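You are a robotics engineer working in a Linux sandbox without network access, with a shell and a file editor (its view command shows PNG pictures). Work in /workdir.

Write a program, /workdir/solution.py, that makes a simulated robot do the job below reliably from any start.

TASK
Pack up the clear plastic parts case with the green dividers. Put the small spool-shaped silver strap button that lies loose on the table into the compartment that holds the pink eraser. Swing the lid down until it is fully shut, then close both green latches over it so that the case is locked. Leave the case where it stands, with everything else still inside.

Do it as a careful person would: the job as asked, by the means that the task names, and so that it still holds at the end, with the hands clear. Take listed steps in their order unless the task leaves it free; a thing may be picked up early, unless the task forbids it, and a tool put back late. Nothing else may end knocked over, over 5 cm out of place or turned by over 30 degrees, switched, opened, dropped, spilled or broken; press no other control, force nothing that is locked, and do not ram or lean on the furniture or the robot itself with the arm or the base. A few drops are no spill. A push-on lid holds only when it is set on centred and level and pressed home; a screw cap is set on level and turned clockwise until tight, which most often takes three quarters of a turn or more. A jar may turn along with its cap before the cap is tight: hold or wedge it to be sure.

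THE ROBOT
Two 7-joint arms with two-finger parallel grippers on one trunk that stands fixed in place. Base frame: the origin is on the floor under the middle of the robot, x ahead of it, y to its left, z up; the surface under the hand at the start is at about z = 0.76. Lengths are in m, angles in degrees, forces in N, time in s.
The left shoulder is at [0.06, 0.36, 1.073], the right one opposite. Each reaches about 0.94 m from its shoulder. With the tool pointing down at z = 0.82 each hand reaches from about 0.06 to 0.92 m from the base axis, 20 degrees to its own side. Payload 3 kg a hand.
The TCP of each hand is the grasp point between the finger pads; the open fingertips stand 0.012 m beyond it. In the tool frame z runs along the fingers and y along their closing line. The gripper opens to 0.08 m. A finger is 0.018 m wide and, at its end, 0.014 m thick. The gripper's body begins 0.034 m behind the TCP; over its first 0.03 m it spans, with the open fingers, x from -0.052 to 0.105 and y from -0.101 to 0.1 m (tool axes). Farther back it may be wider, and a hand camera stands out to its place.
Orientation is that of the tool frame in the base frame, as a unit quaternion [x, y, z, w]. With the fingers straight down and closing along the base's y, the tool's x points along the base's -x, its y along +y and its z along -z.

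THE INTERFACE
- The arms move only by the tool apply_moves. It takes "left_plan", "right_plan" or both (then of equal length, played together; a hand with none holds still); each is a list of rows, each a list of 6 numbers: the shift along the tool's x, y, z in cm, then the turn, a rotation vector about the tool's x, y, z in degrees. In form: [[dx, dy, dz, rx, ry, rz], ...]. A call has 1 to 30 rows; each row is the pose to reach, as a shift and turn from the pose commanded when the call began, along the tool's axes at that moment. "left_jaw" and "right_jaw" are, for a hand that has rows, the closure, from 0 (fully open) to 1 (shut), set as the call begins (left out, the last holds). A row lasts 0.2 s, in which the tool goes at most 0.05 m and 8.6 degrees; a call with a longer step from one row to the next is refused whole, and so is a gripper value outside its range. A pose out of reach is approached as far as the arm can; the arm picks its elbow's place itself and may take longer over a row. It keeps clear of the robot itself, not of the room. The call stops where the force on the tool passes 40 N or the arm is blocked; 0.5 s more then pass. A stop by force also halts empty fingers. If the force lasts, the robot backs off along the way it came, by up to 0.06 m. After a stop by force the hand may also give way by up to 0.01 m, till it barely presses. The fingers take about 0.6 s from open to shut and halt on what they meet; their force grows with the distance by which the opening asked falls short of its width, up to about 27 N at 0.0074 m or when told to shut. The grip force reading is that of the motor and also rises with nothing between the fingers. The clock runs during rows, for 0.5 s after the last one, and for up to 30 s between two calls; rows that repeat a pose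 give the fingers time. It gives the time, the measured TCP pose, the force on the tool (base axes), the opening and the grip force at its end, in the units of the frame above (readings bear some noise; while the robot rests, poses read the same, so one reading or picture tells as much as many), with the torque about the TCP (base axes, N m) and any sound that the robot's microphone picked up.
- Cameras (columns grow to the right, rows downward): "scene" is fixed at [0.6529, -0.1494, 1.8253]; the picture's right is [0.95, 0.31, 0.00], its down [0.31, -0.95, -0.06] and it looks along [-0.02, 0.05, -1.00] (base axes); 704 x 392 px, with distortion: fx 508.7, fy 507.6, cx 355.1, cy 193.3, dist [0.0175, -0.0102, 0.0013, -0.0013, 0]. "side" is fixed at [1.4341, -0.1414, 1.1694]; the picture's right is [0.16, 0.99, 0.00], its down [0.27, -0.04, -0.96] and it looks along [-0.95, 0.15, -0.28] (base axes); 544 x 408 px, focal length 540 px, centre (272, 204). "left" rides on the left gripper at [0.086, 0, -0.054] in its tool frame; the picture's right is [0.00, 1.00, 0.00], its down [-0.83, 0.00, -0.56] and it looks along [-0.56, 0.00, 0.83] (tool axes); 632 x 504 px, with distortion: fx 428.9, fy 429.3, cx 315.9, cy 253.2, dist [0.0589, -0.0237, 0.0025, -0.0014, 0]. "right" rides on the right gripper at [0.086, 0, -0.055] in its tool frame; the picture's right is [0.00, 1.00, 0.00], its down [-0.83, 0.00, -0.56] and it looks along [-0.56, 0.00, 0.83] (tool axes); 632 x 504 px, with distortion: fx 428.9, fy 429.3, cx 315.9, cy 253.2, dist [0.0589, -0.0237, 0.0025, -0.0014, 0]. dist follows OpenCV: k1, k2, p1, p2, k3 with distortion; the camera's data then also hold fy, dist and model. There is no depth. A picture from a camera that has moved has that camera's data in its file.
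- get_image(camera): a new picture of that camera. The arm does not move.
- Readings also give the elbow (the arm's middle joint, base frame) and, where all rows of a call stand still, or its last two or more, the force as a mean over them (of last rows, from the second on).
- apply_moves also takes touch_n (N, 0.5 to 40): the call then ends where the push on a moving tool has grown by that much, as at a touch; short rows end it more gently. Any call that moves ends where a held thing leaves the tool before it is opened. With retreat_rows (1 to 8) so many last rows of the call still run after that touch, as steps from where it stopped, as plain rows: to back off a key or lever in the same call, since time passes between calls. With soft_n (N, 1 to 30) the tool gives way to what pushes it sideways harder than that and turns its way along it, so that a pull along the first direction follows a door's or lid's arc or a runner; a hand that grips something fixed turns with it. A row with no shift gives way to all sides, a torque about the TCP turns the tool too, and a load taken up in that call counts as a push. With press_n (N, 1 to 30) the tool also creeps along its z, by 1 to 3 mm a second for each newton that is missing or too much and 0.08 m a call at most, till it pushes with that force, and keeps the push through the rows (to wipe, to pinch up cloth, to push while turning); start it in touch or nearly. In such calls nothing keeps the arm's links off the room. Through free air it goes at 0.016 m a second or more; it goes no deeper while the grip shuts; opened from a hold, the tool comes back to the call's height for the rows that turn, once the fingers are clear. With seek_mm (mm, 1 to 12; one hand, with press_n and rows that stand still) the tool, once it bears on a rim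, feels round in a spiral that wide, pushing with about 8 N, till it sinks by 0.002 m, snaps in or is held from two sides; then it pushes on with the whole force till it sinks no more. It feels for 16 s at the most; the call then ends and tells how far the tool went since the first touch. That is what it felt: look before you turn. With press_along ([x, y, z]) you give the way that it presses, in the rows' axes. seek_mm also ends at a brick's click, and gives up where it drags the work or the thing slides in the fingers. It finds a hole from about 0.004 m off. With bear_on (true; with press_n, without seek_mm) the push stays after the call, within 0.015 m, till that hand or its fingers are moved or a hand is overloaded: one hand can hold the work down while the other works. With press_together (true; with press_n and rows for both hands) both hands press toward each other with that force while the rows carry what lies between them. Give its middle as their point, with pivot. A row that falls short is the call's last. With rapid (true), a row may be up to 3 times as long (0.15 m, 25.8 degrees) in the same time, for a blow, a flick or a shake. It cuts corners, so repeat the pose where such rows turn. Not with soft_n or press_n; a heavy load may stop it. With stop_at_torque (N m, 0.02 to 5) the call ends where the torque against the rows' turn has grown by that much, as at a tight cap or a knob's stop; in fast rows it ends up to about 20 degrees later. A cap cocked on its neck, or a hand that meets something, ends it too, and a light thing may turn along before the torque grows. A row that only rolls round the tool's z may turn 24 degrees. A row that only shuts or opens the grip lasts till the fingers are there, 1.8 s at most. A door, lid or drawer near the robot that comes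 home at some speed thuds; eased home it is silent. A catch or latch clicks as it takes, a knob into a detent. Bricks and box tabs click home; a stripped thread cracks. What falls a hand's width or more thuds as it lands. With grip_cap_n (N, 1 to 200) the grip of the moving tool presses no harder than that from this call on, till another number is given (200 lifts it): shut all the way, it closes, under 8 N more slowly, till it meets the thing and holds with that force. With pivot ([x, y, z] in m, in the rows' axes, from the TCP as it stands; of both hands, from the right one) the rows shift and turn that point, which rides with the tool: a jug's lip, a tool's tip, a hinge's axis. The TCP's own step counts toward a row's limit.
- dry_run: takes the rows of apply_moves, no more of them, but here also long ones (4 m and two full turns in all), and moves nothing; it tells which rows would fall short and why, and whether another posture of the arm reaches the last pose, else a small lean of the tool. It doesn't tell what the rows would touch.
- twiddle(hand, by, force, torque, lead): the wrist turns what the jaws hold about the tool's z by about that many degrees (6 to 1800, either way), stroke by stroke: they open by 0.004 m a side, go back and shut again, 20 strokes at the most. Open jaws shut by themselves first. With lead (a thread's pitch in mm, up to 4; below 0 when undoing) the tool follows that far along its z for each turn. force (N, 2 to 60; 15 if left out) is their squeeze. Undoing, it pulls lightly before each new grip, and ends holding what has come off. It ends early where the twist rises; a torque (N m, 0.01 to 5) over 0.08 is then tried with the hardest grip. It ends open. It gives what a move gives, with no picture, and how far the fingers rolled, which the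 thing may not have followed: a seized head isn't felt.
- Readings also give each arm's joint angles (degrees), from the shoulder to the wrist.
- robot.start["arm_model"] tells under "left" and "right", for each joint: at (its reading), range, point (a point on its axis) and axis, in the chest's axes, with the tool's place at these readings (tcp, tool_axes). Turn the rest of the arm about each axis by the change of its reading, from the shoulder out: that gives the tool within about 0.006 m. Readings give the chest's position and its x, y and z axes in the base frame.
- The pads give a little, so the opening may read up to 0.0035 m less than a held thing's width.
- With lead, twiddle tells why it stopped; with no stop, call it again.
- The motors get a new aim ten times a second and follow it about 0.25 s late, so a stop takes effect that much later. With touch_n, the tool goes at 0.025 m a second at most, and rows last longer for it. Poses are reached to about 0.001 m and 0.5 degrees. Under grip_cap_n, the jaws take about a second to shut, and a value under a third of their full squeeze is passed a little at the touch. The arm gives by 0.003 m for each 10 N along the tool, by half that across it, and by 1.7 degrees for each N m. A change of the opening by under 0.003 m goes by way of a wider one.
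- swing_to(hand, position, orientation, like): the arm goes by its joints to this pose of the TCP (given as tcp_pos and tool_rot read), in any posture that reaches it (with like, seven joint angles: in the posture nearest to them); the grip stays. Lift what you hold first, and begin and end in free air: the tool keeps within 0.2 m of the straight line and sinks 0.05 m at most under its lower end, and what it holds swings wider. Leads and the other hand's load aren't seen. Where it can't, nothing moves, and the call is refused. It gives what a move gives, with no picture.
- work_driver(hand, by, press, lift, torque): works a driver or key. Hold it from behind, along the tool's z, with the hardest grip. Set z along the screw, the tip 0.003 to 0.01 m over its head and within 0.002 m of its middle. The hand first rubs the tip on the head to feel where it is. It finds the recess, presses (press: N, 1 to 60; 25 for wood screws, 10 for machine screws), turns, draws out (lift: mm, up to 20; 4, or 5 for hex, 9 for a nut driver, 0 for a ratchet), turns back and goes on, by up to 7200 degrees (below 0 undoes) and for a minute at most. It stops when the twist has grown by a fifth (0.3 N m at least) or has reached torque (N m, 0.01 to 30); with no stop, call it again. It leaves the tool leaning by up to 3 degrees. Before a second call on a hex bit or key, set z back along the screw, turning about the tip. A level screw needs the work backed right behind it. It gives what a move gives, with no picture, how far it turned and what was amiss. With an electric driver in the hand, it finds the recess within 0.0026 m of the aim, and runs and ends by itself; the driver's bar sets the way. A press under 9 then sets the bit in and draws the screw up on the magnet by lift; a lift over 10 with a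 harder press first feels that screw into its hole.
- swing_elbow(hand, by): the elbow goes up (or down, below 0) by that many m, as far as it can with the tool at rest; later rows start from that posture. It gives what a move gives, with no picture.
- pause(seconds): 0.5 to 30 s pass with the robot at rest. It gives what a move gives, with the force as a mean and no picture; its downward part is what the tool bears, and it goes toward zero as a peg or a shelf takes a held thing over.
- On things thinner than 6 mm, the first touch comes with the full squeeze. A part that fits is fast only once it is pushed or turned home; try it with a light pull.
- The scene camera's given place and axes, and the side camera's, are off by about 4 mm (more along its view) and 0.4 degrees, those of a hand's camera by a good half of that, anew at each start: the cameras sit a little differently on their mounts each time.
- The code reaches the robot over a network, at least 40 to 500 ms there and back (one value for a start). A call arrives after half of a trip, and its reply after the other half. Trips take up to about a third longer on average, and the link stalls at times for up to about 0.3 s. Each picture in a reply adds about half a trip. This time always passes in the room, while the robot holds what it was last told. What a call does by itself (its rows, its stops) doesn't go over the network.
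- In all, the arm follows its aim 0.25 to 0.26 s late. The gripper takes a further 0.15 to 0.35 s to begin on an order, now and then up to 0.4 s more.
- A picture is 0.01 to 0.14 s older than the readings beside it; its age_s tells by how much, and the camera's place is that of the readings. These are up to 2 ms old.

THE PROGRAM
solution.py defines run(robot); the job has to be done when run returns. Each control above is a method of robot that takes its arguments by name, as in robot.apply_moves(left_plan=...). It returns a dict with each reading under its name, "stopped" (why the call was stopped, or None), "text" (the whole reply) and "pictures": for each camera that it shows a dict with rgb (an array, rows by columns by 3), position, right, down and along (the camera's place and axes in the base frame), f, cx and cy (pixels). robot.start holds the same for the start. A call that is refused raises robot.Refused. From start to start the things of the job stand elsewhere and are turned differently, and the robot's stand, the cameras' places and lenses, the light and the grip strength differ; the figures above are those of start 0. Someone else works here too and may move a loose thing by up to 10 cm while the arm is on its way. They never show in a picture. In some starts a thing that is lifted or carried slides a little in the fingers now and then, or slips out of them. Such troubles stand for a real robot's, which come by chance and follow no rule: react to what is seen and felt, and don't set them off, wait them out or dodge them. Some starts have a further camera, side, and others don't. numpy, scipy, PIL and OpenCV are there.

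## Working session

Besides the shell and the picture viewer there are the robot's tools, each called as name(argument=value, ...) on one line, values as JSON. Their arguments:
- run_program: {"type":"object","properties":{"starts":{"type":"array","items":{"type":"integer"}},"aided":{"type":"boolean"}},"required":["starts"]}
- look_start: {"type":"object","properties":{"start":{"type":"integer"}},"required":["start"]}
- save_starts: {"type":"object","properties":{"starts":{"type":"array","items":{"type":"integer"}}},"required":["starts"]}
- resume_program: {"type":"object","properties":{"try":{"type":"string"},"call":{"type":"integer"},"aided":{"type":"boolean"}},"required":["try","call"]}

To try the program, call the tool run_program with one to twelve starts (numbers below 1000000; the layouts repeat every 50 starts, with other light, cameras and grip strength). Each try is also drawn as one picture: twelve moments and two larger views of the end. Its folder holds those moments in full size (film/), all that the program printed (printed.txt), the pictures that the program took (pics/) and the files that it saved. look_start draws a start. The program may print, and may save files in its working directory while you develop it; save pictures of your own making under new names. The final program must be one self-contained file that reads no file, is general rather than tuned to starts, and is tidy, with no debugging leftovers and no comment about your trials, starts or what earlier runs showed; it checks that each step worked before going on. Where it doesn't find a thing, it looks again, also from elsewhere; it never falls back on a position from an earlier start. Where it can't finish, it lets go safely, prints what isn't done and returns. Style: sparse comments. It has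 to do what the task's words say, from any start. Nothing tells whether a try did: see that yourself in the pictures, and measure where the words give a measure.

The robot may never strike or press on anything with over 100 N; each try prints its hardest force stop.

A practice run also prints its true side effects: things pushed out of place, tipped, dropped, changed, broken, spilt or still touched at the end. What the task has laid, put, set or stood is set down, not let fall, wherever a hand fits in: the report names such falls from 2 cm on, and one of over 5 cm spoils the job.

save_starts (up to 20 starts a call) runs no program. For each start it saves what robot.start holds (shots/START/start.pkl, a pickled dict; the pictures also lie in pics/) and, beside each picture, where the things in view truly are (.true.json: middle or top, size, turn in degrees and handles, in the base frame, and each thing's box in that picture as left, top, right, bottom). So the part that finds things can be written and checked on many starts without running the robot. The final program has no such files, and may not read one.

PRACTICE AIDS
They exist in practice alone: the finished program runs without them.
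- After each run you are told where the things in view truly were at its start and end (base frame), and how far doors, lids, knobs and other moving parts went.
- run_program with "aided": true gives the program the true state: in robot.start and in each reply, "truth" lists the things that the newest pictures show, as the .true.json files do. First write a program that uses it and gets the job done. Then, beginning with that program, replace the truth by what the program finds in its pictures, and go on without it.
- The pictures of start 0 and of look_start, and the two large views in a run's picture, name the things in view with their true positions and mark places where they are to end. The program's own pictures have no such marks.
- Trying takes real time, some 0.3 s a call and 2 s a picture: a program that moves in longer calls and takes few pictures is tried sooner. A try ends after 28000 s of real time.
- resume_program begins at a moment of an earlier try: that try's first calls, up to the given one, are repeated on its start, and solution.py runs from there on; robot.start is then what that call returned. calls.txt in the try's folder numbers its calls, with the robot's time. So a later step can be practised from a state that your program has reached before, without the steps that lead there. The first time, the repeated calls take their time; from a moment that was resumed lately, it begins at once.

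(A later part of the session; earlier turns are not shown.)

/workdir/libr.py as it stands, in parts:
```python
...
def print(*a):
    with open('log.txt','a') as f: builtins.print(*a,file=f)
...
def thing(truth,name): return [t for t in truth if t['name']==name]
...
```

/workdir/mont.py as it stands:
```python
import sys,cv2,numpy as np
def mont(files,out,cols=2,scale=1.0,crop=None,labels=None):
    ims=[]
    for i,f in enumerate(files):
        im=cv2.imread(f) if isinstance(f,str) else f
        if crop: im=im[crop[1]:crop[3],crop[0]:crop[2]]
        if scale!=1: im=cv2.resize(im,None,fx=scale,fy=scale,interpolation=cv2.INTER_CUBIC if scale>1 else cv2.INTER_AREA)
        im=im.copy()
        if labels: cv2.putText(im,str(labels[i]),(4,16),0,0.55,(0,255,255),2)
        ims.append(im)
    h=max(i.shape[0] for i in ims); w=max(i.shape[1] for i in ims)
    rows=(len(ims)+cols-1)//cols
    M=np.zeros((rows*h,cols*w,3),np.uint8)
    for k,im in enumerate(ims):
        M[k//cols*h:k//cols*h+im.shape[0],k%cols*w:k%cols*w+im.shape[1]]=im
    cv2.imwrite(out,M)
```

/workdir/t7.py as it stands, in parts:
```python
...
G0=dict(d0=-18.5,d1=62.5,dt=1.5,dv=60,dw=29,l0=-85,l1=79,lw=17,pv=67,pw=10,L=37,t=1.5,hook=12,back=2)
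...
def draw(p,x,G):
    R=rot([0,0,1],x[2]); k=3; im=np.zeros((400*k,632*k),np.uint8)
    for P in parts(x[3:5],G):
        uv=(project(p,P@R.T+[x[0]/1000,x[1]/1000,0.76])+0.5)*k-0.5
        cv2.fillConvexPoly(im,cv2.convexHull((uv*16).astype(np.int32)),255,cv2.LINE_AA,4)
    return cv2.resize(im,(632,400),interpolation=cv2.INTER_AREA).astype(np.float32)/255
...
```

View /workdir/v/a.png

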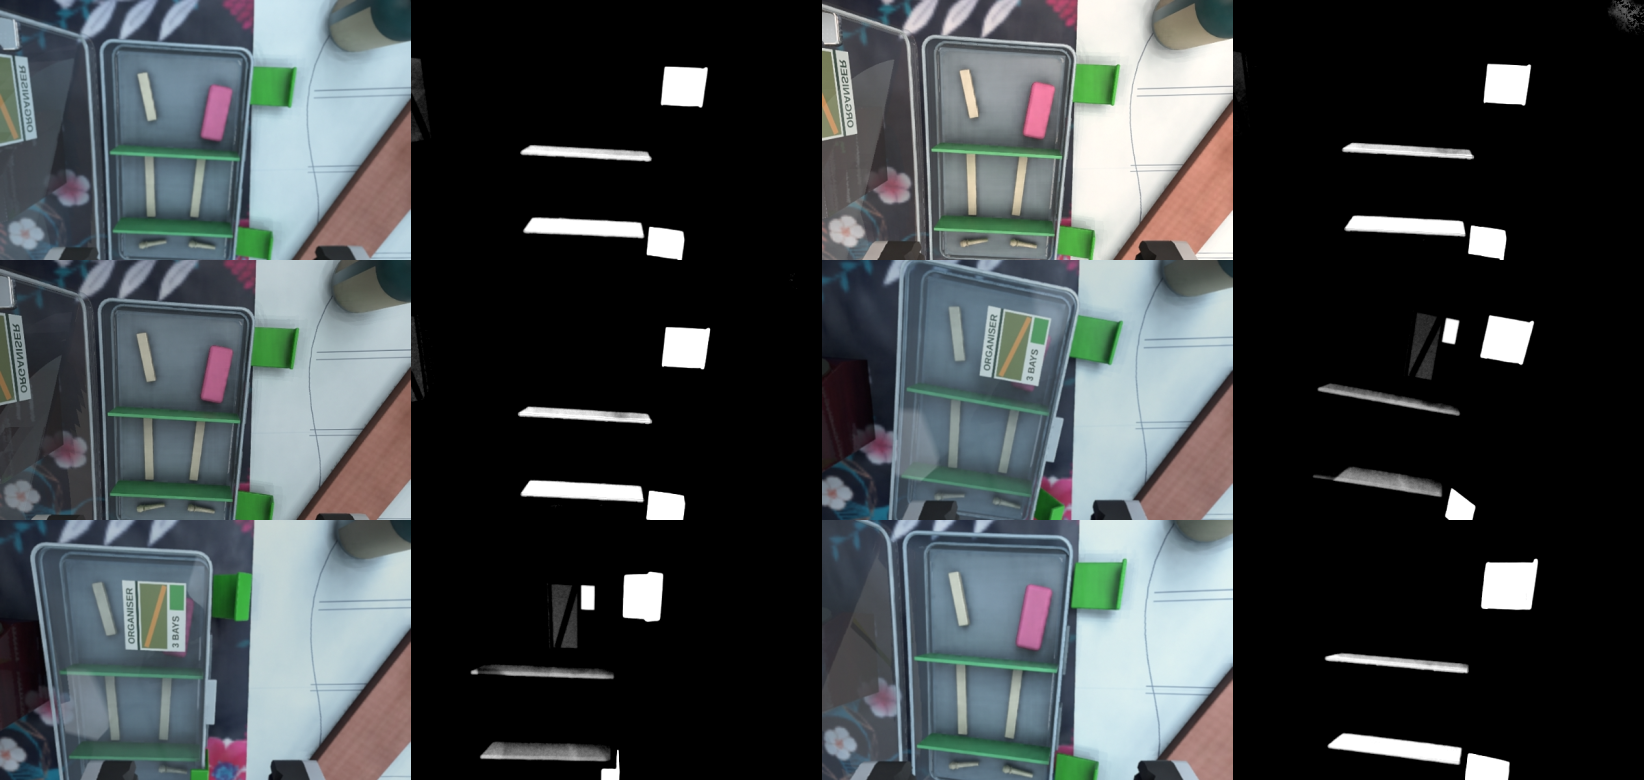

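```bash
cd /workdir && cat > t8.py <<'E'
from t7 import *
def green(rgb):
    r,g,b=cv2.split(cv2.GaussianBlur(rgb.astype(np.float32),(0,0),0.7))
    e=g-(r+b)/2; pure=np.clip((g-np.maximum(r,b))/(g+15)/0.05,0,1)
    peak=cv2.dilate(e*pure,np.ones((7,7)))
    return np.clip(2*e/np.maximum(peak,18)-0.5,0,1)*cv2.dilate(pure,np.ones((3,3)))
def shifted(p,s):
    q=dict(p); q['position']=p['position']+(s[0]*p['right']+s[1]*p['down']+s[2]*p['along'])/1000; return q
blur=lambda a:cv2.GaussianBlur(a,(0,0),1.2)
if __name__=='__main__':
  PS=[pickle.load(open(f'runs/009_start{s}/case.pkl','rb')) for s in S]
  TR=[]
  for s in S:
    T=sum([json.load(open(f'shots/{s}/pics/000_scene.true.json'))['things']],[]); TR.append(np.array(thing(T,'parts case')[0]['centre'][:2])*1000)
  GM=[blur(green(p['rgb'])[:400]) for p in PS]
  G=dict(G0); X=[np.r_[t,-3.6,80,80,0] for t in TR]
  def res(i,x,G): return (blur(draw(shifted(PS[i],[0,0,x[5]]),x,G))-GM[i])[60:372,150:500].ravel()
  def gn(f,x,step,it=6):
    for _ in range(it):
        r=f(x); J=np.stack([(f(x+s*e)-f(x-s*e))/2 for s,e in zip(step,np.eye(len(x)))],1)
        x=x-np.linalg.solve(J.T@J+1e-1*np.eye(len(x)),J.T@r)*step
    return x
  K=['d0','d1','dt','dv','l0','l1','lw','pv','L','hook']
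  for rnd in range(3):
    for i in range(12):
        y=gn(lambda y:res(i,np.r_[y[:3],80,80,y[3]],G),X[i][[0,1,2,5]],np.array([0.5,0.5,0.3,1]),8); X[i]=np.r_[y[:3],80,80,y[3]]
    if rnd==2: break
    g=gn(lambda g:np.concatenate([res(i,X[i],{**G,**dict(zip(K,g))}) for i in range(0,12,2)]),np.array([G[k] for k in K],float),np.full(len(K),0.4),3); G.update(zip(K,np.round(g,2).tolist())); print(G)
  E=np.array([np.r_[x[:2]-t,x[2],x[5]] for x,t in zip(X,TR)]); print(np.round(E,1),E.mean(0),E.std(0))
  mont([np.dstack([GM[i],GM[i],draw(shifted(PS[i],[0,0,X[i][5]]),X[i],G)])[60:400,150:500].__mul__(255).astype(np.uint8) for i in (0,7)],'v/a.png',2,2)
E
time python t8.py
```

```text
{'d0': -18.34, 'd1': 62.16, 'dt': 1.86, 'dv': 59.59, 'dw': 29, 'l0': -85.27, 'l1': 79.56, 'lw': 16.76, 'pv': 68.78, 'pw': 10, 'L': 34.92, 't': 1.5, 'hook': 9.6, 'back': 2}
{'d0': -18.32, 'd1': 62.09, 'dt': 1.85, 'dv': 59.54, 'dw': 29, 'l0': -85.19, 'l1': 79.47, 'lw': 16.75, 'pv': 68.98, 'pw': 10, 'L': 34.97, 't': 1.5, 'hook': 8.72, 'back': 2}
[[ 1.7  1.1 -3.5 -2.2]
 [ 1.7  3.1 -3.7 -1.2]
 [ 2.4  0.9 -3.5 -0.7]
 [ 0.8 -0.6 -3.7  1.5]
 [ 2.  -0.5 -3.7  1. ]
 [-0.   0.2 -3.7 -1. ]
 [-0.1  1.1 -3.8  2.1]
 [ 0.3  1.7 -3.7 -2.3]
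 [-2.   0.5 -3.4 -0.2]
 [-0.1  1.4 -3.6  2. ]
 [ 2.9 -1.5 -3.7  3.9]
 [ 0.6 -1.4 -3.9  1.1]] [ 0.846   0.4908 -3.6565  0.3204] [1.3042 1.2786 0.127  1.8287]
real	0m8.039s
user	0m9.310s
sys	0m1.118s
```

View /workdir/v/a.png

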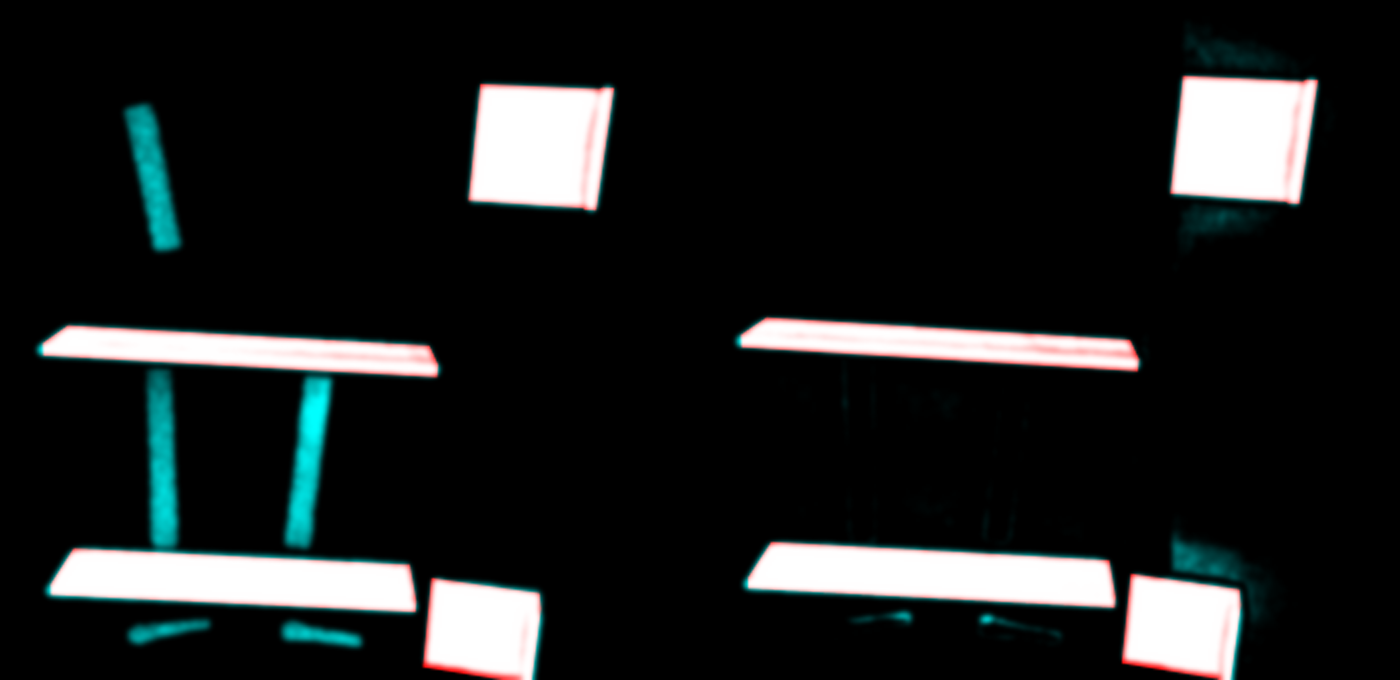

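```bash
cd /workdir && grep -v '^$' runs/008_start0/printed.txt | cut -c1-190 | head -32; python -c "
from lib import *
A=[]
for s in range(50):
    st=pickle.load(open(f'shots/{s}/start.pkl','rb'))
    A.append(np.r_[st['left_tcp_pos'],st['left_tool_rot'],st['right_tcp_pos'],st['right_tool_rot']])
A=np.array(A); print(A.min(0),A.max(0),sep='\n'); print(st.keys()); print(st['arm_model']['left'])
"; tail -5 runs/009_start48/log.txt | cut -c1-400
```

```text
[ 0.3333  0.0201  1.0561  0.      1.     -0.001   0.      0.4125 -0.4433  1.0619  0.      1.      0.      0.    ]
[ 0.6751  0.5871  1.1636  0.      1.      0.      0.      0.5863 -0.2711  1.1621  0.001   1.      0.      0.    ]
dict_keys(['stopped', 'text', 'clock', 'left_tcp_pos', 'left_tool_rot', 'left_ft_force', 'left_wrist_torque', 'left_opening', 'left_grip_force', 'left_joint angles', 'left_elbow', 'right_tcp_pos', 'right_tool_rot', 'right_ft_force', 'right_wrist_torque', 'right_opening', 'right_grip_force', 'right_joint angles', 'right_elbow', 'chest position', 'chest axes', 'pictures', 'arm_model'])
{'at': [21.96, -0.82, 6.54, 105.83, 0.09, 74.98, 28.48], 'range': [[-164.0, 164.0], [-99.0, 99.0], [-164.0, 164.0], [6.0, 174.0], [-164.0, 164.0], [-33.0, 179.0], [-209.0, 119.0]], 'point': [[0.06, 0.36, 0.0], [0.06, 0.36, 0.0], [0.0558, 0.3617, 0.316], [0.1283, 0.3223, 0.3171], [0.473, 0.1351, 0.2974], [0.473, 0.1351, 0.2974], [0.5504, 0.0932, 0.1904]], 'axis': [[0.0, 0.0, -1.0], [0.374, 0.9274, 0.0], [0.0133, -0.0053, -0.9999], [0.4773, 0.8788, 0.0016], [-0.849, 0.4606, 0.259], [0.4769, 0.879, 0.0], [-0.0001, 0.0, 1.0]], 'slides': [False, False, False, False, False, False, False], 'tcp': [0.5504, 0.0932, 0.0904], 'tool_axes': [[-1.0, 0.0001, -0.0001], [0.0001, 1.0, 0.0], [0.0001, 0.0, -1.0]]}
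l t=14.9 err=[ 1.3  1.7 -0.3] 0.1d F=[0.1, -0.9, -0.4] op=0.0799 g=0.1  [(0.66, -0.216, 176.0), 100.0, 80.0, 80.0]
l t=17.8 err=[-0.9  1.4  0. ] 0.1d F=[0.5, -0.8, -0.2] op=0.0799 g=0.2  [(0.66, -0.216, 176.0), 100.0, 80.0, 80.0]
l t=19.9 err=[-0.2  0.8 -1.1] 0.1d F=[0.0, 1.2, 0.0] op=0.0799 g=0.0  [(0.66, -0.216, 176.0), 100.0, 80.0, 80.0]
l t=21.7 err=[-90.1  41.6  85.8] 2.3d F=[1.3, 0.3, 0.4] op=0.0799 g=0.1  left hand out of reach, approached as far as the arm can: row 1 (row 1: the arm is stretched; short by 0.019 m and 0.0 degrees) [(0.66, -0.216, 176.0), 100.0, 80.0, 80.0]
l t=23.9 err=[-90.9  40.9  86.1] 2.3d F=[-0.1, 0.6, 0.1] op=0.0799 g=0.1  [(0.66, -0.216, 176.0), 100.0, 80.0, 80.0]
```

```bash
cd /workdir && cut -c1-200 runs/008_start0/printed.txt | head -40; ls runs/008_start0; cut -c1-200 runs/008_start0/log.txt | head -40; grep -n -A12 "^call\|^[0-9]" runs/008_start0/calls.txt | head -5
```

```text
calls.txt
film
film.png
log.txt
pics
printed.txt
solution.py
z.pkl
r t=3.0 err=[-0.6  1.6 -0.1] 0.1d F=[-0.4, -0.5, -1.0] op=0.0 g=21.0  [(0.66, -0.216, 176.0), 100.0, 80.0, 80.0]
r t=7.5 err=[-0.6  0.3  0.8] 0.1d F=[0.1, 0.3, 0.1] op=0.0 g=21.2  [(0.66, -0.216, 176.0), 3.9, 80.0, 80.0]
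r t=9.4 err=[0.  0.2 4.6] 0.1d F=[0.3, -0.1, 0.6] op=0.0 g=21.4 stopped in row 6 (right hand): the force on the tool changed by as muc [(0.66, -0.216, 176.0), -0.0, 80.0, 80.0]
top 0.04389999999999994
r t=10.7 err=[ 0.6 -0.8 -1.4] 0.0d F=[-0.6, -0.2, -0.5] op=0.0802 g=0.1  [(0.66, -0.216, 176.0), -0.0, 80.0, 80.0]
op 0.07675570278366793
r t=12.8 err=[ 0.1 -1.3  0.2] 0.3d F=[0.3, -0.4, -0.4] op=0.0768 g=0.0  [(0.66, -0.216, 176.0), -0.0, 80.0, 80.0]
r t=14.3 err=[ 0.5 -0.   1.5] 0.3d F=[-0.4, 1.1, 0.6] op=0.0769 g=0.2  [(0.66, -0.216, 176.0), -0.0, 80.0, 80.0]
r t=16.4 err=[1.5 0.8 5.8] 1.0d F=[-1.3, -0.5, 9.6] op=0.0779 g=2.2  [(0.66, -0.216, 176.0), -0.0, 80.0, 80.0]
r t=18.6 err=[ 1.2 -1.4  5.7] 1.0d F=[-2.9, -2.9, 11.9] op=0.0742 g=3.8  [(0.661, -0.216, 176.0), -0.0, 70.4, 80.0]
r t=20.3 err=[ 1.6 -0.1  5.8] 0.9d F=[-1.7, -0.9, 11.2] op=0.071 g=3.0  [(0.661, -0.216, 176.0), -0.0, 63.1, 80.0]
r t=21.4 err=[1.5 0.6 5.9] 1.1d F=[0.8, -0.8, 11.1] op=0.0665 g=2.2  [(0.661, -0.216, 176.0), -0.0, 55.1, 80.0]
r t=23.1 err=[ 1.3 -1.4  6.1] 0.9d F=[0.5, -4.3, 11.6] op=0.0627 g=3.2  [(0.661, -0.215, 177.0), -0.0, 34.4, 80.0]
r t=25.2 err=[ 1.3 -0.5  6.1] 1.0d F=[0.8, -2.6, 10.5] op=0.0593 g=2.3  [(0.661, -0.214, 177.0), -0.0, 33.7, 80.0]
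r t=26.8 err=[ 1.2 -0.6  6.1] 0.8d F=[1.5, -0.5, 12.8] op=0.054 g=1.7  [(0.661, -0.214, 177.0), -0.0, 22.6, 80.0]
r t=27.9 err=[ 1.3 -0.3  6.2] 0.9d F=[1.4, 0.5, 10.6] op=0.049 g=1.2  [(0.662, -0.214, 177.0), -0.0, 17.0, 80.0]
r t=29.8 err=[ 1.4 -2.5  6.6] 0.5d F=[-0.5, -3.6, 11.7] op=0.0455 g=2.4  heard: click [(0.662, -0.213, 177.0), -0.0, -0.0, 80.0]
r t=31.4 err=[ 1.4 -0.4  6.5] 0.2d F=[0.9, -0.3, 7.9] op=0.0412 g=2.9  [(0.662, -0.213, 177.0), -0.0, -0.0, 80.0]
r t=33.1 err=[0.9 2.1 6.4] 0.5d F=[1.6, 3.8, 9.3] op=0.0377 g=7.3  [(0.662, -0.214, 177.0), -0.0, -0.0, 80.0]
r t=34.8 err=[0.5 1.5 6.6] 0.4d F=[-1.5, 2.9, 9.5] op=0.0334 g=4.5  [(0.661, -0.217, 176.0), -0.0, -0.0, 80.0]
r t=35.9 err=[0.6 2.9 6.6] 0.5d F=[-0.1, 4.0, 8.7] op=0.0311 g=7.6  [(0.661, -0.218, 176.0), -0.0, -0.0, 80.0]
r t=37.4 err=[ 0.5 -1.4  0.7] 0.4d F=[-1.0, -0.2, -0.2] op=0.0283 g=0.1  [(0.659, -0.223, 174.0), -0.0, -0.0, 80.0]
r t=39.1 err=[ 0.5 -1.3  0.8] 0.4d F=[-0.5, 1.0, 0.1] op=0.0483 g=0.2  [(0.659, -0.223, 174.0), -0.0, -0.0, 80.0]
r t=40.4 err=[-0.2 -1.3 -1. ] 0.4d F=[0.6, 0.5, -0.1] op=0.0483 g=0.1  [(0.659, -0.223, 174.0), -0.0, -0.0, 80.0]
op 0.07675570278366793
r t=42.5 err=[-0.6  0.6 -1.5] 0.4d F=[0.2, -0.8, 0.0] op=0.0763 g=0.0  [(0.659, -0.223, 174.0), -0.0, -0.0, 80.0]
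r t=44.0 err=[-0.1  0.1 -1.1] 0.4d F=[1.1, -0.2, -0.5] op=0.0763 g=0.1  [(0.659, -0.223, 174.0), -0.0, -0.0, 80.0]
r t=46.1 err=[-0.1  1.4  5.6] 1.2d F=[-5.7, 1.9, 13.9] op=0.0772 g=2.2  [(0.659, -0.223, 174.0), -0.0, -0.0, 80.0]
r t=47.5 err=[-0.   1.4  5.7] 1.1d F=[-2.8, 1.6, 12.8] op=0.0742 g=2.3  [(0.659, -0.223, 174.0), -0.0, -0.0, 80.0]
r t=49.1 err=[0.2 1.4 5.7] 1.0d F=[-2.3, 0.3, 12.3] op=0.0706 g=1.7  [(0.659, -0.223, 174.0), -0.0, -0.0, 80.0]
r t=50.8 err=[0.5 1.9 5.9] 0.8d F=[-1.4, 0.1, 11.2] op=0.0675 g=2.7  [(0.659, -0.224, 174.0), -0.0, -0.0, 79.2]
r t=52.0 err=[0.6 2.9 6.3] 0.3d F=[0.9, 2.6, 12.4] op=0.0631 g=4.4  [(0.659, -0.224, 174.0), -0.0, -0.0, 73.1]
r t=53.9 err=[0.5 3.9 6.3] 0.3d F=[-0.6, 5.3, 12.5] op=0.0596 g=4.3  [(0.659, -0.224, 174.0), -0.0, -0.0, 67.2]
r t=55.0 err=[0.2 3.6 6.4] 0.4d F=[-0.1, 2.8, 12.3] op=0.0552 g=3.9  [(0.66, -0.226, 174.0), -0.0, -0.0, 62.3]
r t=56.6 err=[0.8 4.  6.5] 0.4d F=[0.7, 3.4, 11.4] op=0.0479 g=0.1  [(0.661, -0.23, 175.0), -0.0, -0.0, 54.6]
r t=57.7 err=[1.1 3.9 6.4] 0.3d F=[1.0, 3.6, 11.8] op=0.0449 g=2.0  [(0.661, -0.23, 175.0), -0.0, -0.0, 51.9]
r t=59.3 err=[1.  5.5 6.5] 0.3d F=[-0.7, 6.0, 10.6] op=0.0411 g=2.1  [(0.661, -0.232, 176.0), -0.0, -0.0, 50.1]
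r t=61.0 err=[1.3 4.4 6.7] 0.4d F=[-0.3, 4.5, 13.3] op=0.0364 g=4.1  [(0.661, -0.236, 176.0), -0.0, -0.0, 49.0]
r t=62.6 err=[1.7 4.3 6.5] 0.3d F=[0.2, 4.3, 12.7] op=0.033 g=4.3  [(0.662, -0.239, 176.0), -0.0, -0.0, 48.0]
r t=64.2 err=[1.6 4.1 6.6] 0.5d F=[-0.6, 6.1, 12.7] op=0.0292 g=3.8  [(0.663, -0.241, 177.0), -0.0, -0.0, 46.2]
1:1 0.1 s get_image
2:2 3.0 s apply_moves
3:3 7.5 s apply_moves
4:4 9.4 s apply_moves
5:5 10.7 s apply_moves
```

```bash
cd /workdir && mkdir -p src && cat > src/a_vision.py <<'E'
"""Put the strap button in with the eraser, shut the parts case and close both latches."""
import itertools

import cv2
import numpy as np
from scipy.spatial.transform import Rotation

TABLE = 0.76
UP = np.array([0.0, 0.0, 1.0])
X_AXIS = np.array([1.0, 0.0, 0.0])

# The case, in its own axes: u along it, v toward the latches, w up from the table.
HALF_LENGTH, HALF_WIDTH, FLOOR, RIM, LID_TOP = 0.1145, 0.064, 0.004, 0.034, 0.044
HINGE_V, LID_LENGTH, LID_OPEN = -0.065, 0.134, 100.0
DIVIDERS = (-0.0183, 0.0621)
LATCHES = (-0.0852, 0.0795)
LATCH_PIVOT, LATCH_LENGTH, LATCH_OPEN = (0.067, 0.010), 0.037, 80.0

# The button's outline as (place along its axis, radius), in mm.
SPOOL = np.array([(-11.7, 0), (-11.7, 6.8), (-11.1, 7.4), (-10.1, 7.4), (-9.5, 6.8), (-7.0, 5.0),
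                  (-1.0, 5.0), (-1.0, 6.8), (-0.4, 7.4), (1.2, 7.4), (1.8, 6.8), (1.8, 5.5),
                  (9.3, 5.5), (9.3, 6.8), (9.9, 7.4), (11.1, 7.4), (11.7, 6.8), (11.7, 0)])
SPOOL_LENGTH, SPOOL_RADIUS = 0.023, 0.0075

CAMERA_AT = np.array([0.086, 0.0, -0.054])
CAMERA_ALONG = np.array([-0.56, 0.0, 0.83])
FINGER_ROW = 368


class Unfinished(Exception):
    pass


# ---------------------------------------------------------------- geometry

def unit(v):
    v = np.asarray(v, float)
    return v / np.linalg.norm(v)


def turn(axis, degrees):
    return Rotation.from_rotvec(unit(axis) * np.radians(degrees)).as_matrix()


def heading(degrees):
    return turn(UP, degrees)[:, 0]


def axes(z, x):
    z = unit(z)
    x = unit(x - z * (x @ z))
    return np.column_stack([x, np.cross(z, x), z])


def upright(yaw, lean=0.0, toward=0.0):
    """Fingers down, tool x at `yaw`, the wrist leaning toward the heading `toward`."""
    return turn(heading(toward + 90), lean) @ axes(-UP, heading(yaw))


def viewpoint(camera, target, yaw):
    """The tool pose that puts its camera at `camera`, looking at `target`."""
    rot = axes(np.subtract(target, camera), heading(yaw)) @ axes(CAMERA_ALONG, X_AXIS).T
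    return camera - rot @ CAMERA_AT, rot


def corners(*spans):
    return np.array(list(itertools.product(*spans)))


class Case:
    def __init__(self, x, y, yaw, latches=(LATCH_OPEN, LATCH_OPEN)):
        self.origin = np.array([x, y, TABLE])
        self.yaw = yaw
        self.rot = turn(UP, yaw)
        self.latches = tuple(latches)

    def world(self, local):
        return self.origin + np.asarray(local, float) @ self.rot.T

    def local(self, world):
        return (world - self.origin) @ self.rot

    def green_parts(self):
        parts = [corners((u - 0.0018, u + 0.0018), (-0.0595, 0.0595), (FLOOR, 0.029)) for u in DIVIDERS]
        for u, angle in zip(LATCHES, self.latches):
            plate = corners((-0.0168, 0.0168), (-0.0015, 0.0015), (0, LATCH_LENGTH))
            hook = corners((-0.0168, 0.0168), (-0.010, 0.0015), (LATCH_LENGTH - 0.003, LATCH_LENGTH))
            parts += [box @ turn(X_AXIS, -angle).T + (u, *LATCH_PIVOT) for box in (plate, hook)]
        return [self.world(part) for part in parts]


# ---------------------------------------------------------------- pictures

def project(pic, points):
    d = np.asarray(points, float) - pic["position"]
    depth = np.maximum(d @ pic["along"], 1e-3)
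    x, y = np.clip(d @ pic["right"] / depth, -1.2, 1.2), np.clip(d @ pic["down"] / depth, -1.2, 1.2)
    k1, k2, p1, p2, k3 = pic.get("dist", np.zeros(5))
    r2 = x * x + y * y
    gain = 1 + r2 * (k1 + r2 * (k2 + r2 * k3))
    xd = x * gain + 2 * p1 * x * y + p2 * (r2 + 2 * x * x)
    yd = y * gain + 2 * p2 * x * y + p1 * (r2 + 2 * y * y)
    return np.stack([pic["f"] * xd + pic["cx"], pic.get("fy", pic["f"]) * yd + pic["cy"]], -1)


def in_view(pic, pixels, margin=0):
    rows, cols = pic["rgb"].shape[:2]
    far = np.array([cols, pic.get("clear_rows", rows)]) - 1 - margin
    return ((pixels >= margin) & (pixels <= far)).all(-1)


def level_grid(centre, reach, step, yaw=0.0):
    n = int(round(reach / step))
    x, y = np.meshgrid(*[np.arange(-n, n + 1) * step] * 2)
    return centre + np.dstack([x, y, 0 * x]) @ turn(UP, yaw).T


def resample(pic, image, points):
    pixels = project(pic, points).astype(np.float32)
    values = cv2.remap(image, pixels, None, cv2.INTER_CUBIC, borderMode=cv2.BORDER_REPLICATE)
    return values, in_view(pic, pixels)


def shifted(pic, shift):
    """The picture with its camera moved by `shift` in the camera's own axes."""
    return dict(pic, position=pic["position"] + shift @ np.array([pic["right"], pic["down"], pic["along"]]))


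def smooth(image, sigma):
    return cv2.GaussianBlur(image, (0, 0), sigma)


def balanced(pic):
    rgb = pic["rgb"].astype(np.float32)
    white = ((rgb[::4, ::4] / 255) ** 6).mean((0, 1)) ** (1 / 6)
    return cv2.split(smooth(rgb * (white.mean() / white), 0.7))


def greenness(pic):
    r, g, b = balanced(pic)
    excess = g - (r + b) / 2
    pure = np.clip((g - np.maximum(r, b)) / (g + 15) / 0.05, 0, 1)
    peak = cv2.dilate(excess * pure, np.ones((7, 7)))
    return np.clip(2 * excess / np.maximum(peak, 18) - 0.5, 0, 1) * cv2.dilate(pure, np.ones((3, 3)))


def pinkness(pic):
    r, g, b = balanced(pic)
    return ((r > 1.3 * g) & (b > 1.05 * g) & (r > 70)).astype(np.float32)


# ---------------------------------------------------------------- finding the case

def draw_case(pic, case):
    rows, cols = pic["rgb"].shape[:2]
    image = np.zeros((2 * rows, 2 * cols), np.uint8)
    for part in case.green_parts():
        hull = cv2.convexHull(((2 * project(pic, part) + 0.5) * 16).astype(np.int32))
        cv2.fillConvexPoly(image, hull, 255, cv2.LINE_AA, 4)
    return cv2.resize(image, (cols, rows), interpolation=cv2.INTER_AREA).astype(np.float32) / 255


def spot_case(pic):
    """The best match for the open case's green parts anywhere on the table."""
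    step = 0.003
    grid = level_grid(np.array([0.65, 0.0, TABLE + 0.02]), 0.7, step)
    green, seen = resample(pic, greenness(pic), grid)
    green, best = green * seen, (-np.inf, None)
    for yaw in range(-180, 180, 4):
        model = np.zeros((101, 101), np.float32)
        for part in Case(0, 0, yaw).green_parts():
            cv2.fillConvexPoly(model, cv2.convexHull(np.int32(part[:, :2] / step + 50.5)), 1.0)
        score = cv2.matchTemplate(green, smooth(model, 1) - smooth(model, 5), cv2.TM_CCORR)
        row, col = np.unravel_index(score.argmax(), score.shape)
        if score[row, col] > best[0]:
            best = score[row, col], Case(*grid[row + 50, col + 50, :2], yaw)
    return best[1]


def descend(residual, x, steps, rounds):
    """Damped Gauss-Newton with central differences of the given sizes."""
    for _ in range(rounds):
        jac = np.stack([(residual(x + d) - residual(x - d)) / 2 for d in np.diag(steps)], 1)
        move = np.linalg.solve(jac.T @ jac + 0.05 * np.eye(len(x)), jac.T @ residual(x))
        x = x - np.clip(move, -3, 3) * steps
    return x


def fit_case(pics, guess, latches=False, mount=False):
    """Fits the green parts' outlines; gives the case, the share of them seen, and the camera's shift."""
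    greens = [greenness(pic) for pic in pics]
    near = [cv2.dilate(draw_case(pic, Case(*guess.origin[:2], guess.yaw)), np.ones((81, 81))) > 0 for pic in pics]
    for pic, mask in zip(pics, near):
        mask[pic.get("clear_rows", len(mask)):] = False
    x = np.array([*guess.origin[:2], guess.yaw, *guess.latches, 0, 0, 0], float)
    free = [0, 1, 2] + [3, 4] * latches + [5, 6, 7] * mount
    steps = np.array([0.0005, 0.0005, 0.3, 1.5, 1.5, 0.0005, 0.0005, 0.001])

    def drawn(x):
        return [draw_case(shifted(pic, x[5:]), Case(*x[:3], x[3:5])) for pic in pics]

    def misfit(x, sigma):
        return np.concatenate([smooth(d - g, sigma)[m] for d, g, m in zip(drawn(x), greens, near)])

    def with_values(which, values):
        y = x.copy()
        y[which] = values
        return y

    for sigma, which in ((5.0, [0, 1, 2]), (2.5, [0, 1, 2]), (1.2, free)):
        for i in [3, 4] * latches:
            x[i] = min(range(0, 81, 5), key=lambda a: (misfit(with_values(i, a), sigma) ** 2).sum())
        x[which] = descend(lambda v: misfit(with_values(which, v), sigma), x[which], steps[which] * sigma, 5)
    share = min((d * g)[m].sum() / max(d[m].sum(), 1) for d, g, m in zip(drawn(x), greens, near))
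    return Case(*x[:3], np.clip(x[3:5], 0, LATCH_OPEN)), share, x[5:]


def find_eraser(pic, case):
    """The eraser's top face as points in the case's axes, or None."""
    grid = level_grid(case.origin + UP * (FLOOR + 0.012), HALF_LENGTH, 0.001, case.yaw)
    pink, seen = resample(pic, pinkness(pic), grid)
    local = case.local(grid)
    mask = (pink > 0.5) & seen & (np.abs(local[..., 1]) < HALF_WIDTH - 0.004)
    count, labels, stats, _ = cv2.connectedComponentsWithStats(mask.astype(np.uint8))
    if count < 2 or stats[1:, cv2.CC_STAT_AREA].max() < 400:
        return None
    return local[labels == 1 + stats[1:, cv2.CC_STAT_AREA].argmax()]


# ---------------------------------------------------------------- finding the button

def spool_surface():
    run = np.r_[0, np.cumsum(np.linalg.norm(np.diff(SPOOL, axis=0), axis=1))]
    s, r = (np.interp(np.arange(0, run[-1], 0.25), run, column) for column in SPOOL.T)
    ds, dr = np.gradient(s), np.gradient(r)
    a = np.linspace(0, 2 * np.pi, 140)[:, None]
    points = np.dstack([s + 0 * a, r * np.cos(a), r * np.sin(a)]).reshape(-1, 3) / 1000
    normals = np.dstack([-dr + 0 * a, ds * np.cos(a), ds * np.sin(a)]).reshape(-1, 3)
    return points, normals / np.linalg.norm(normals, axis=1, keepdims=True), (r + 0 * a).ravel() > 6.4


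SPOOL_POINTS, SPOOL_NORMALS, SPOOL_RIMS = spool_surface()
PIXEL, PATTERN_HALF = 0.0007, 25


def edge_directions(image, floor):
    g = np.dstack([cv2.Sobel(image, cv2.CV_32F, 1, 0), cv2.Sobel(image, cv2.CV_32F, 0, 1)]) / 8
    return g / np.sqrt((g * g).sum(2, keepdims=True) + floor * floor)


def spool_patterns(sight, yaw):
    """Edges of the shiny spool seen along `sight`: one set for a dark ground, one for a light ground."""
    rot = turn(UP, yaw)
    d = rot.T @ sight
    front = np.flatnonzero(SPOOL_NORMALS @ d < 0)
    front = front[np.argsort(-SPOOL_POINTS[front] @ d)]
    points, glare = SPOOL_POINTS[front], SPOOL_NORMALS[front] @ unit(UP - d)
    shine = np.clip(np.where(SPOOL_RIMS[front], 1.3 * glare - 0.6, 3.2 * glare - 2.7), 0, 1)
    size = 2 * PATTERN_HALF + 1
    flat = (points - d * points[:, 2:] / d[2]) @ rot.T
    col, row = np.clip((2 * flat[:, :2] / PIXEL + size).astype(int), 0, 2 * size - 1).T
    image = np.zeros((2 * size, 2 * size, 2), np.float32)
    image[row, col] = np.c_[np.ones(len(shine)), shine]
    body, shine = cv2.split(smooth(cv2.resize(image, (size, size), interpolation=cv2.INTER_AREA), 0.85))
    patterns = [edge_directions(shine + ground * (1 - body), 0.006) for ground in (0.07, 1.25)]
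    return [p / (30 * np.linalg.norm(p)) for p in patterns]


def spool_scores(pic, centre, reach, yaws):
    """How well the button fits, by yaw and by place on the grid round `centre`; NaN where unseen."""
    grid = level_grid(centre, reach + PATTERN_HALF * PIXEL, PIXEL)
    rgb, seen = resample(pic, pic["rgb"], grid)
    edges = edge_directions(smooth(np.sqrt(rgb.mean(2, dtype=np.float32)), 0.57), 0.15)
    sight = unit(centre - pic["position"])
    scores = np.array([np.maximum(*(cv2.matchTemplate(edges, p, cv2.TM_CCORR) for p in spool_patterns(sight, yaw)))
                       for yaw in yaws])
    inner = np.s_[PATTERN_HALF:-PATTERN_HALF, PATTERN_HALF:-PATTERN_HALF]
    whole = cv2.erode(seen.astype(np.uint8), np.ones((35, 35)))[inner] > 0
    return np.where(whole, scores, np.nan)


def best_spool(pics, centre, reach, yaws=range(0, 360, 15)):
    """The best fit near `centre` as (score, place, yaw). Only a thing at the right height fits all views."""
    pixels = [project(pic, level_grid(centre, reach, reach)) for pic in pics]
    views = [spool_scores(pic, centre, reach, yaws) for pic, at in zip(pics, pixels) if in_view(pic, at).any()]
    if not views:
        return 0.0, centre, 0.0
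    count = (~np.isnan(views)).sum(0)
    views = np.nan_to_num(views)
    if len(pics) > 1:
        views = np.array([[smooth(cv2.dilate(s, np.ones((3, 3))), 0.6) for s in view] for view in views])
    score = views.sum(0) / np.maximum(count, min(2, len(pics)))
    k, row, col = np.unravel_index(score.argmax(), score.shape)
    return float(score[k, row, col]), level_grid(centre, reach, PIXEL)[row, col], float(yaws[k])


def spool_candidates(pics):
    tiles = level_grid(np.array([0.65, 0.0, TABLE + SPOOL_RADIUS]), 0.7, 0.07).reshape(-1, 3)
    views = sum(in_view(pic, project(pic, tiles)).astype(int) for pic in pics)
    rough = sorted((best_spool(pics, tile, 0.036, range(0, 180, 15)) for tile in tiles[views >= 2]),
                   key=lambda hit: -hit[0])
    return sorted((best_spool(pics, hit[1], 0.006, range(0, 360, 10)) for hit in rough[:10]), key=lambda hit: -hit[0])


# ---------------------------------------------------------------- what stands on the table

def stereo_points(a, b):
    """Raised points seen in two pictures taken from about the same height."""
    step, span = 0.001, 128
    base = b["position"] - a["position"]
    yaw = np.degrees(np.arctan2(base[1], base[0]))
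    centre = a["position"] - a["along"] * (a["position"][2] - TABLE) / a["along"][2]
    grid = level_grid(centre, 0.42, step, yaw)
    (left, left_seen), (right, right_seen) = (resample(pic, pic["rgb"], grid) for pic in (a, b))
    matcher = cv2.StereoSGBM_create(-16, span, 5, P1=600, P2=3600, disp12MaxDiff=1, uniquenessRatio=15,
                                    speckleWindowSize=150, speckleRange=1)
    shift = matcher.compute(left, right).astype(np.float32) / 16
    cols, rows = np.meshgrid(*(np.arange(n, dtype=np.float32) for n in shift.shape[::-1]))
    right, right_seen = (cv2.remap(im, cols - shift, rows, cv2.INTER_LINEAR) for im in (right, np.uint8(right_seen)))
    p, q = (cv2.Sobel(smooth(np.sqrt(im.mean(2, dtype=np.float32)), 1), cv2.CV_32F, 1, 0) for im in (left, right))
    energy = smooth(p * p + q * q, 3)
    good = (shift > -16) & (energy > 0.5) & (2 * smooth(p * q, 3) > 0.8 * energy)
    good &= cv2.erode(np.uint8(left_seen) & right_seen, np.ones((9, 9))) > 0
    share = shift[good] * step / (shift[good] * step + np.linalg.norm(base))
    return grid[good] + (a["position"] - grid[good]) * share[:, None]
E
cat > t9.py <<'E'
import sys,pickle,json,time,numpy as np; sys.path.insert(0,'src')
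from a_vision import *
np.set_printoptions(precision=3,suppress=True,linewidth=160)
for s in range(50):
    p=pickle.load(open(f'shots/{s}/start.pkl','rb'))['pictures']['scene']; t0=time.time()
    t=[t for t in json.load(open(f'shots/{s}/pics/000_scene.true.json'))['things'] if t['name']=='parts case'][0]
    g=spot_case(p); c,sh,_=fit_case([p],g); e=find_eraser(p,c)
    print(s,np.round((g.origin-t['centre'])[:2]*1000),np.round((c.origin-t['centre'])[:2]*1000),round(c.yaw,1),round(float(sh),2),None if e is None else (len(e),e.mean(0)[:2]),round(time.time()-t0,1),end=' |\n'[s%2+1])
E
python t9.py
```

```text
0 [-4.  9.] [-4. 10.] -3.6 0.9 (1147, array([-0.057,  0.037])) 0.3|1 [3. 0.] [ 3. -1.] -3.2 0.89 (1166, array([-0.057,  0.038])) 0.3
2 [2. 0.] [ 1. -2.] -3.7 0.87 (1154, array([-0.055,  0.039])) 0.3|3 [ -5. -16.] [ -3. -13.] -2.7 0.86 (1199, array([-0.058,  0.036])) 0.3
4 [ 9. -6.] [ 9. -7.] -3.0 0.85 (1178, array([-0.059,  0.038])) 0.3|5 [-1. -7.] [ 0. -9.] -4.0 0.88 (1219, array([-0.056,  0.038])) 0.3
6 [2. 0.] [ 4. -0.] -3.3 0.87 (1258, array([-0.061,  0.038])) 0.3|7 [-7. -9.] [-5. -7.] -3.3 0.83 (1216, array([-0.058,  0.039])) 0.3
8 [ 4. -1.] [ 5. -4.] -3.6 0.86 (1277, array([-0.057,  0.039])) 0.3|9 [-7.  0.] [-5.  0.] -3.6 0.86 (1284, array([-0.058,  0.038])) 0.3
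10 [-2.  2.] [-3.  2.] -3.8 0.88 (1223, array([-0.056,  0.038])) 0.3|11 [-7. -6.] [-6. -6.] -3.9 0.85 (1254, array([-0.055,  0.038])) 0.4
12 [ 6. -9.] [ 6. -9.] -3.5 0.87 (1263, array([-0.056,  0.039])) 0.4|13 [-2.  5.] [-1.  6.] -3.8 0.88 (1194, array([-0.056,  0.038])) 0.3
14 [-1. -3.] [ 1. -5.] -3.5 0.82 (1217, array([-0.057,  0.04 ])) 0.3|15 [11. -1.] [10. -1.] -3.9 0.83 (1148, array([-0.054,  0.038])) 0.4
16 [ 5. -3.] [ 8. -3.] -3.4 0.87 (1270, array([-0.06 ,  0.038])) 0.3|17 [-4.  3.] [-5.  0.] -3.4 0.86 (1174, array([-0.057,  0.039])) 0.4
18 [-1. -4.] [ 1. -4.] -3.4 0.9 (1187, array([-0.057,  0.037])) 0.4|19 [-1. -3.] [-0. -4.] -4.1 0.87 (1197, array([-0.056,  0.037])) 0.4
20 [-1.  9.] [-1. 10.] -3.4 0.85 (1169, array([-0.058,  0.037])) 0.3|21 [-4.  0.] [-3.  0.] -3.6 0.85 (1183, array([-0.058,  0.038])) 0.3
22 [5. 3.] [5. 3.] -3.5 0.87 (1096, array([-0.058,  0.037])) 0.3|23 [-7.  8.] [-6.  6.] -3.8 0.8 (1209, array([-0.057,  0.04 ])) 0.3
24 [2. 9.] [3. 8.] -3.5 0.86 (1243, array([-0.057,  0.039])) 0.3|25 [-6. -3.] [-5. -4.] -3.7 0.87 (1206, array([-0.056,  0.038])) 0.3
26 [-7. -4.] [-8. -5.] -3.5 0.86 (1188, array([-0.055,  0.038])) 0.3|27 [-4.  2.] [-3.  3.] -4.0 0.86 (1156, array([-0.055,  0.037])) 0.3
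28 [ 8. -9.] [  8. -10.] -3.1 0.83 (1308, array([-0.061,  0.039])) 0.3|29 [ 9. -6.] [10. -5.] -3.6 0.88 (1218, array([-0.056,  0.039])) 0.3
30 [-1.  0.] [ 0. -2.] -3.4 0.83 (1248, array([-0.059,  0.039])) 0.3|31 [-9.  5.] [-8.  6.] -3.3 0.9 (1120, array([-0.058,  0.037])) 0.3
32 [-1. -1.] [ 0. -3.] -3.4 0.84 (1260, array([-0.059,  0.039])) 0.3|33 [-7.  3.] [-4.  1.] -3.5 0.89 (1241, array([-0.061,  0.037])) 0.3
34 [-6.  8.] [-6.  5.] -3.3 0.84 (1196, array([-0.058,  0.04 ])) 0.3|35 [3. 0.] [ 3. -3.] -3.3 0.87 (1310, array([-0.057,  0.039])) 0.3
36 [ 2. -3.] [ 1. -4.] -3.4 0.85 (1155, array([-0.056,  0.038])) 0.3|37 [-1.  0.] [-0. -0.] -3.3 0.9 (1183, array([-0.056,  0.036])) 0.3
38 [2. 2.] [2. 1.] -3.7 0.79 (1179, array([-0.056,  0.04 ])) 0.3|39 [-1.  8.] [1. 9.] -3.6 0.88 (1213, array([-0.057,  0.037])) 0.3
40 [-7. -6.] [-7. -7.] -3.8 0.86 (1277, array([-0.057,  0.039])) 0.3|41 [-4.  0.] [-5. -1.] -3.2 0.88 (1244, array([-0.056,  0.039])) 0.3
42 [-5. -1.] [-4. -2.] -3.5 0.84 (1282, array([-0.056,  0.04 ])) 0.3|43 [-4.  9.] [-5. 10.] -3.7 0.87 (1187, array([-0.056,  0.037])) 0.3
44 [-1. -1.] [-2. -3.] -3.8 0.83 (1255, array([-0.055,  0.039])) 0.3|45 [-4.  3.] [-10.   2.] -3.7 0.86 (1002, array([-0.057,  0.04 ])) 0.3
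46 [-1.  8.] [1. 8.] -3.6 0.89 (1194, array([-0.057,  0.038])) 0.3|47 [ 6. -3.] [ 5. -2.] -3.5 0.89 (1119, array([-0.056,  0.038])) 0.3
48 [-1. 12.] [ 0. 12.] -3.2 0.89 (1142, array([-0.057,  0.037])) 0.3|49 [ 1. -1.] [ 2. -0.] -4.1 0.89 (1142, array([-0.057,  0.038])) 0.3
```

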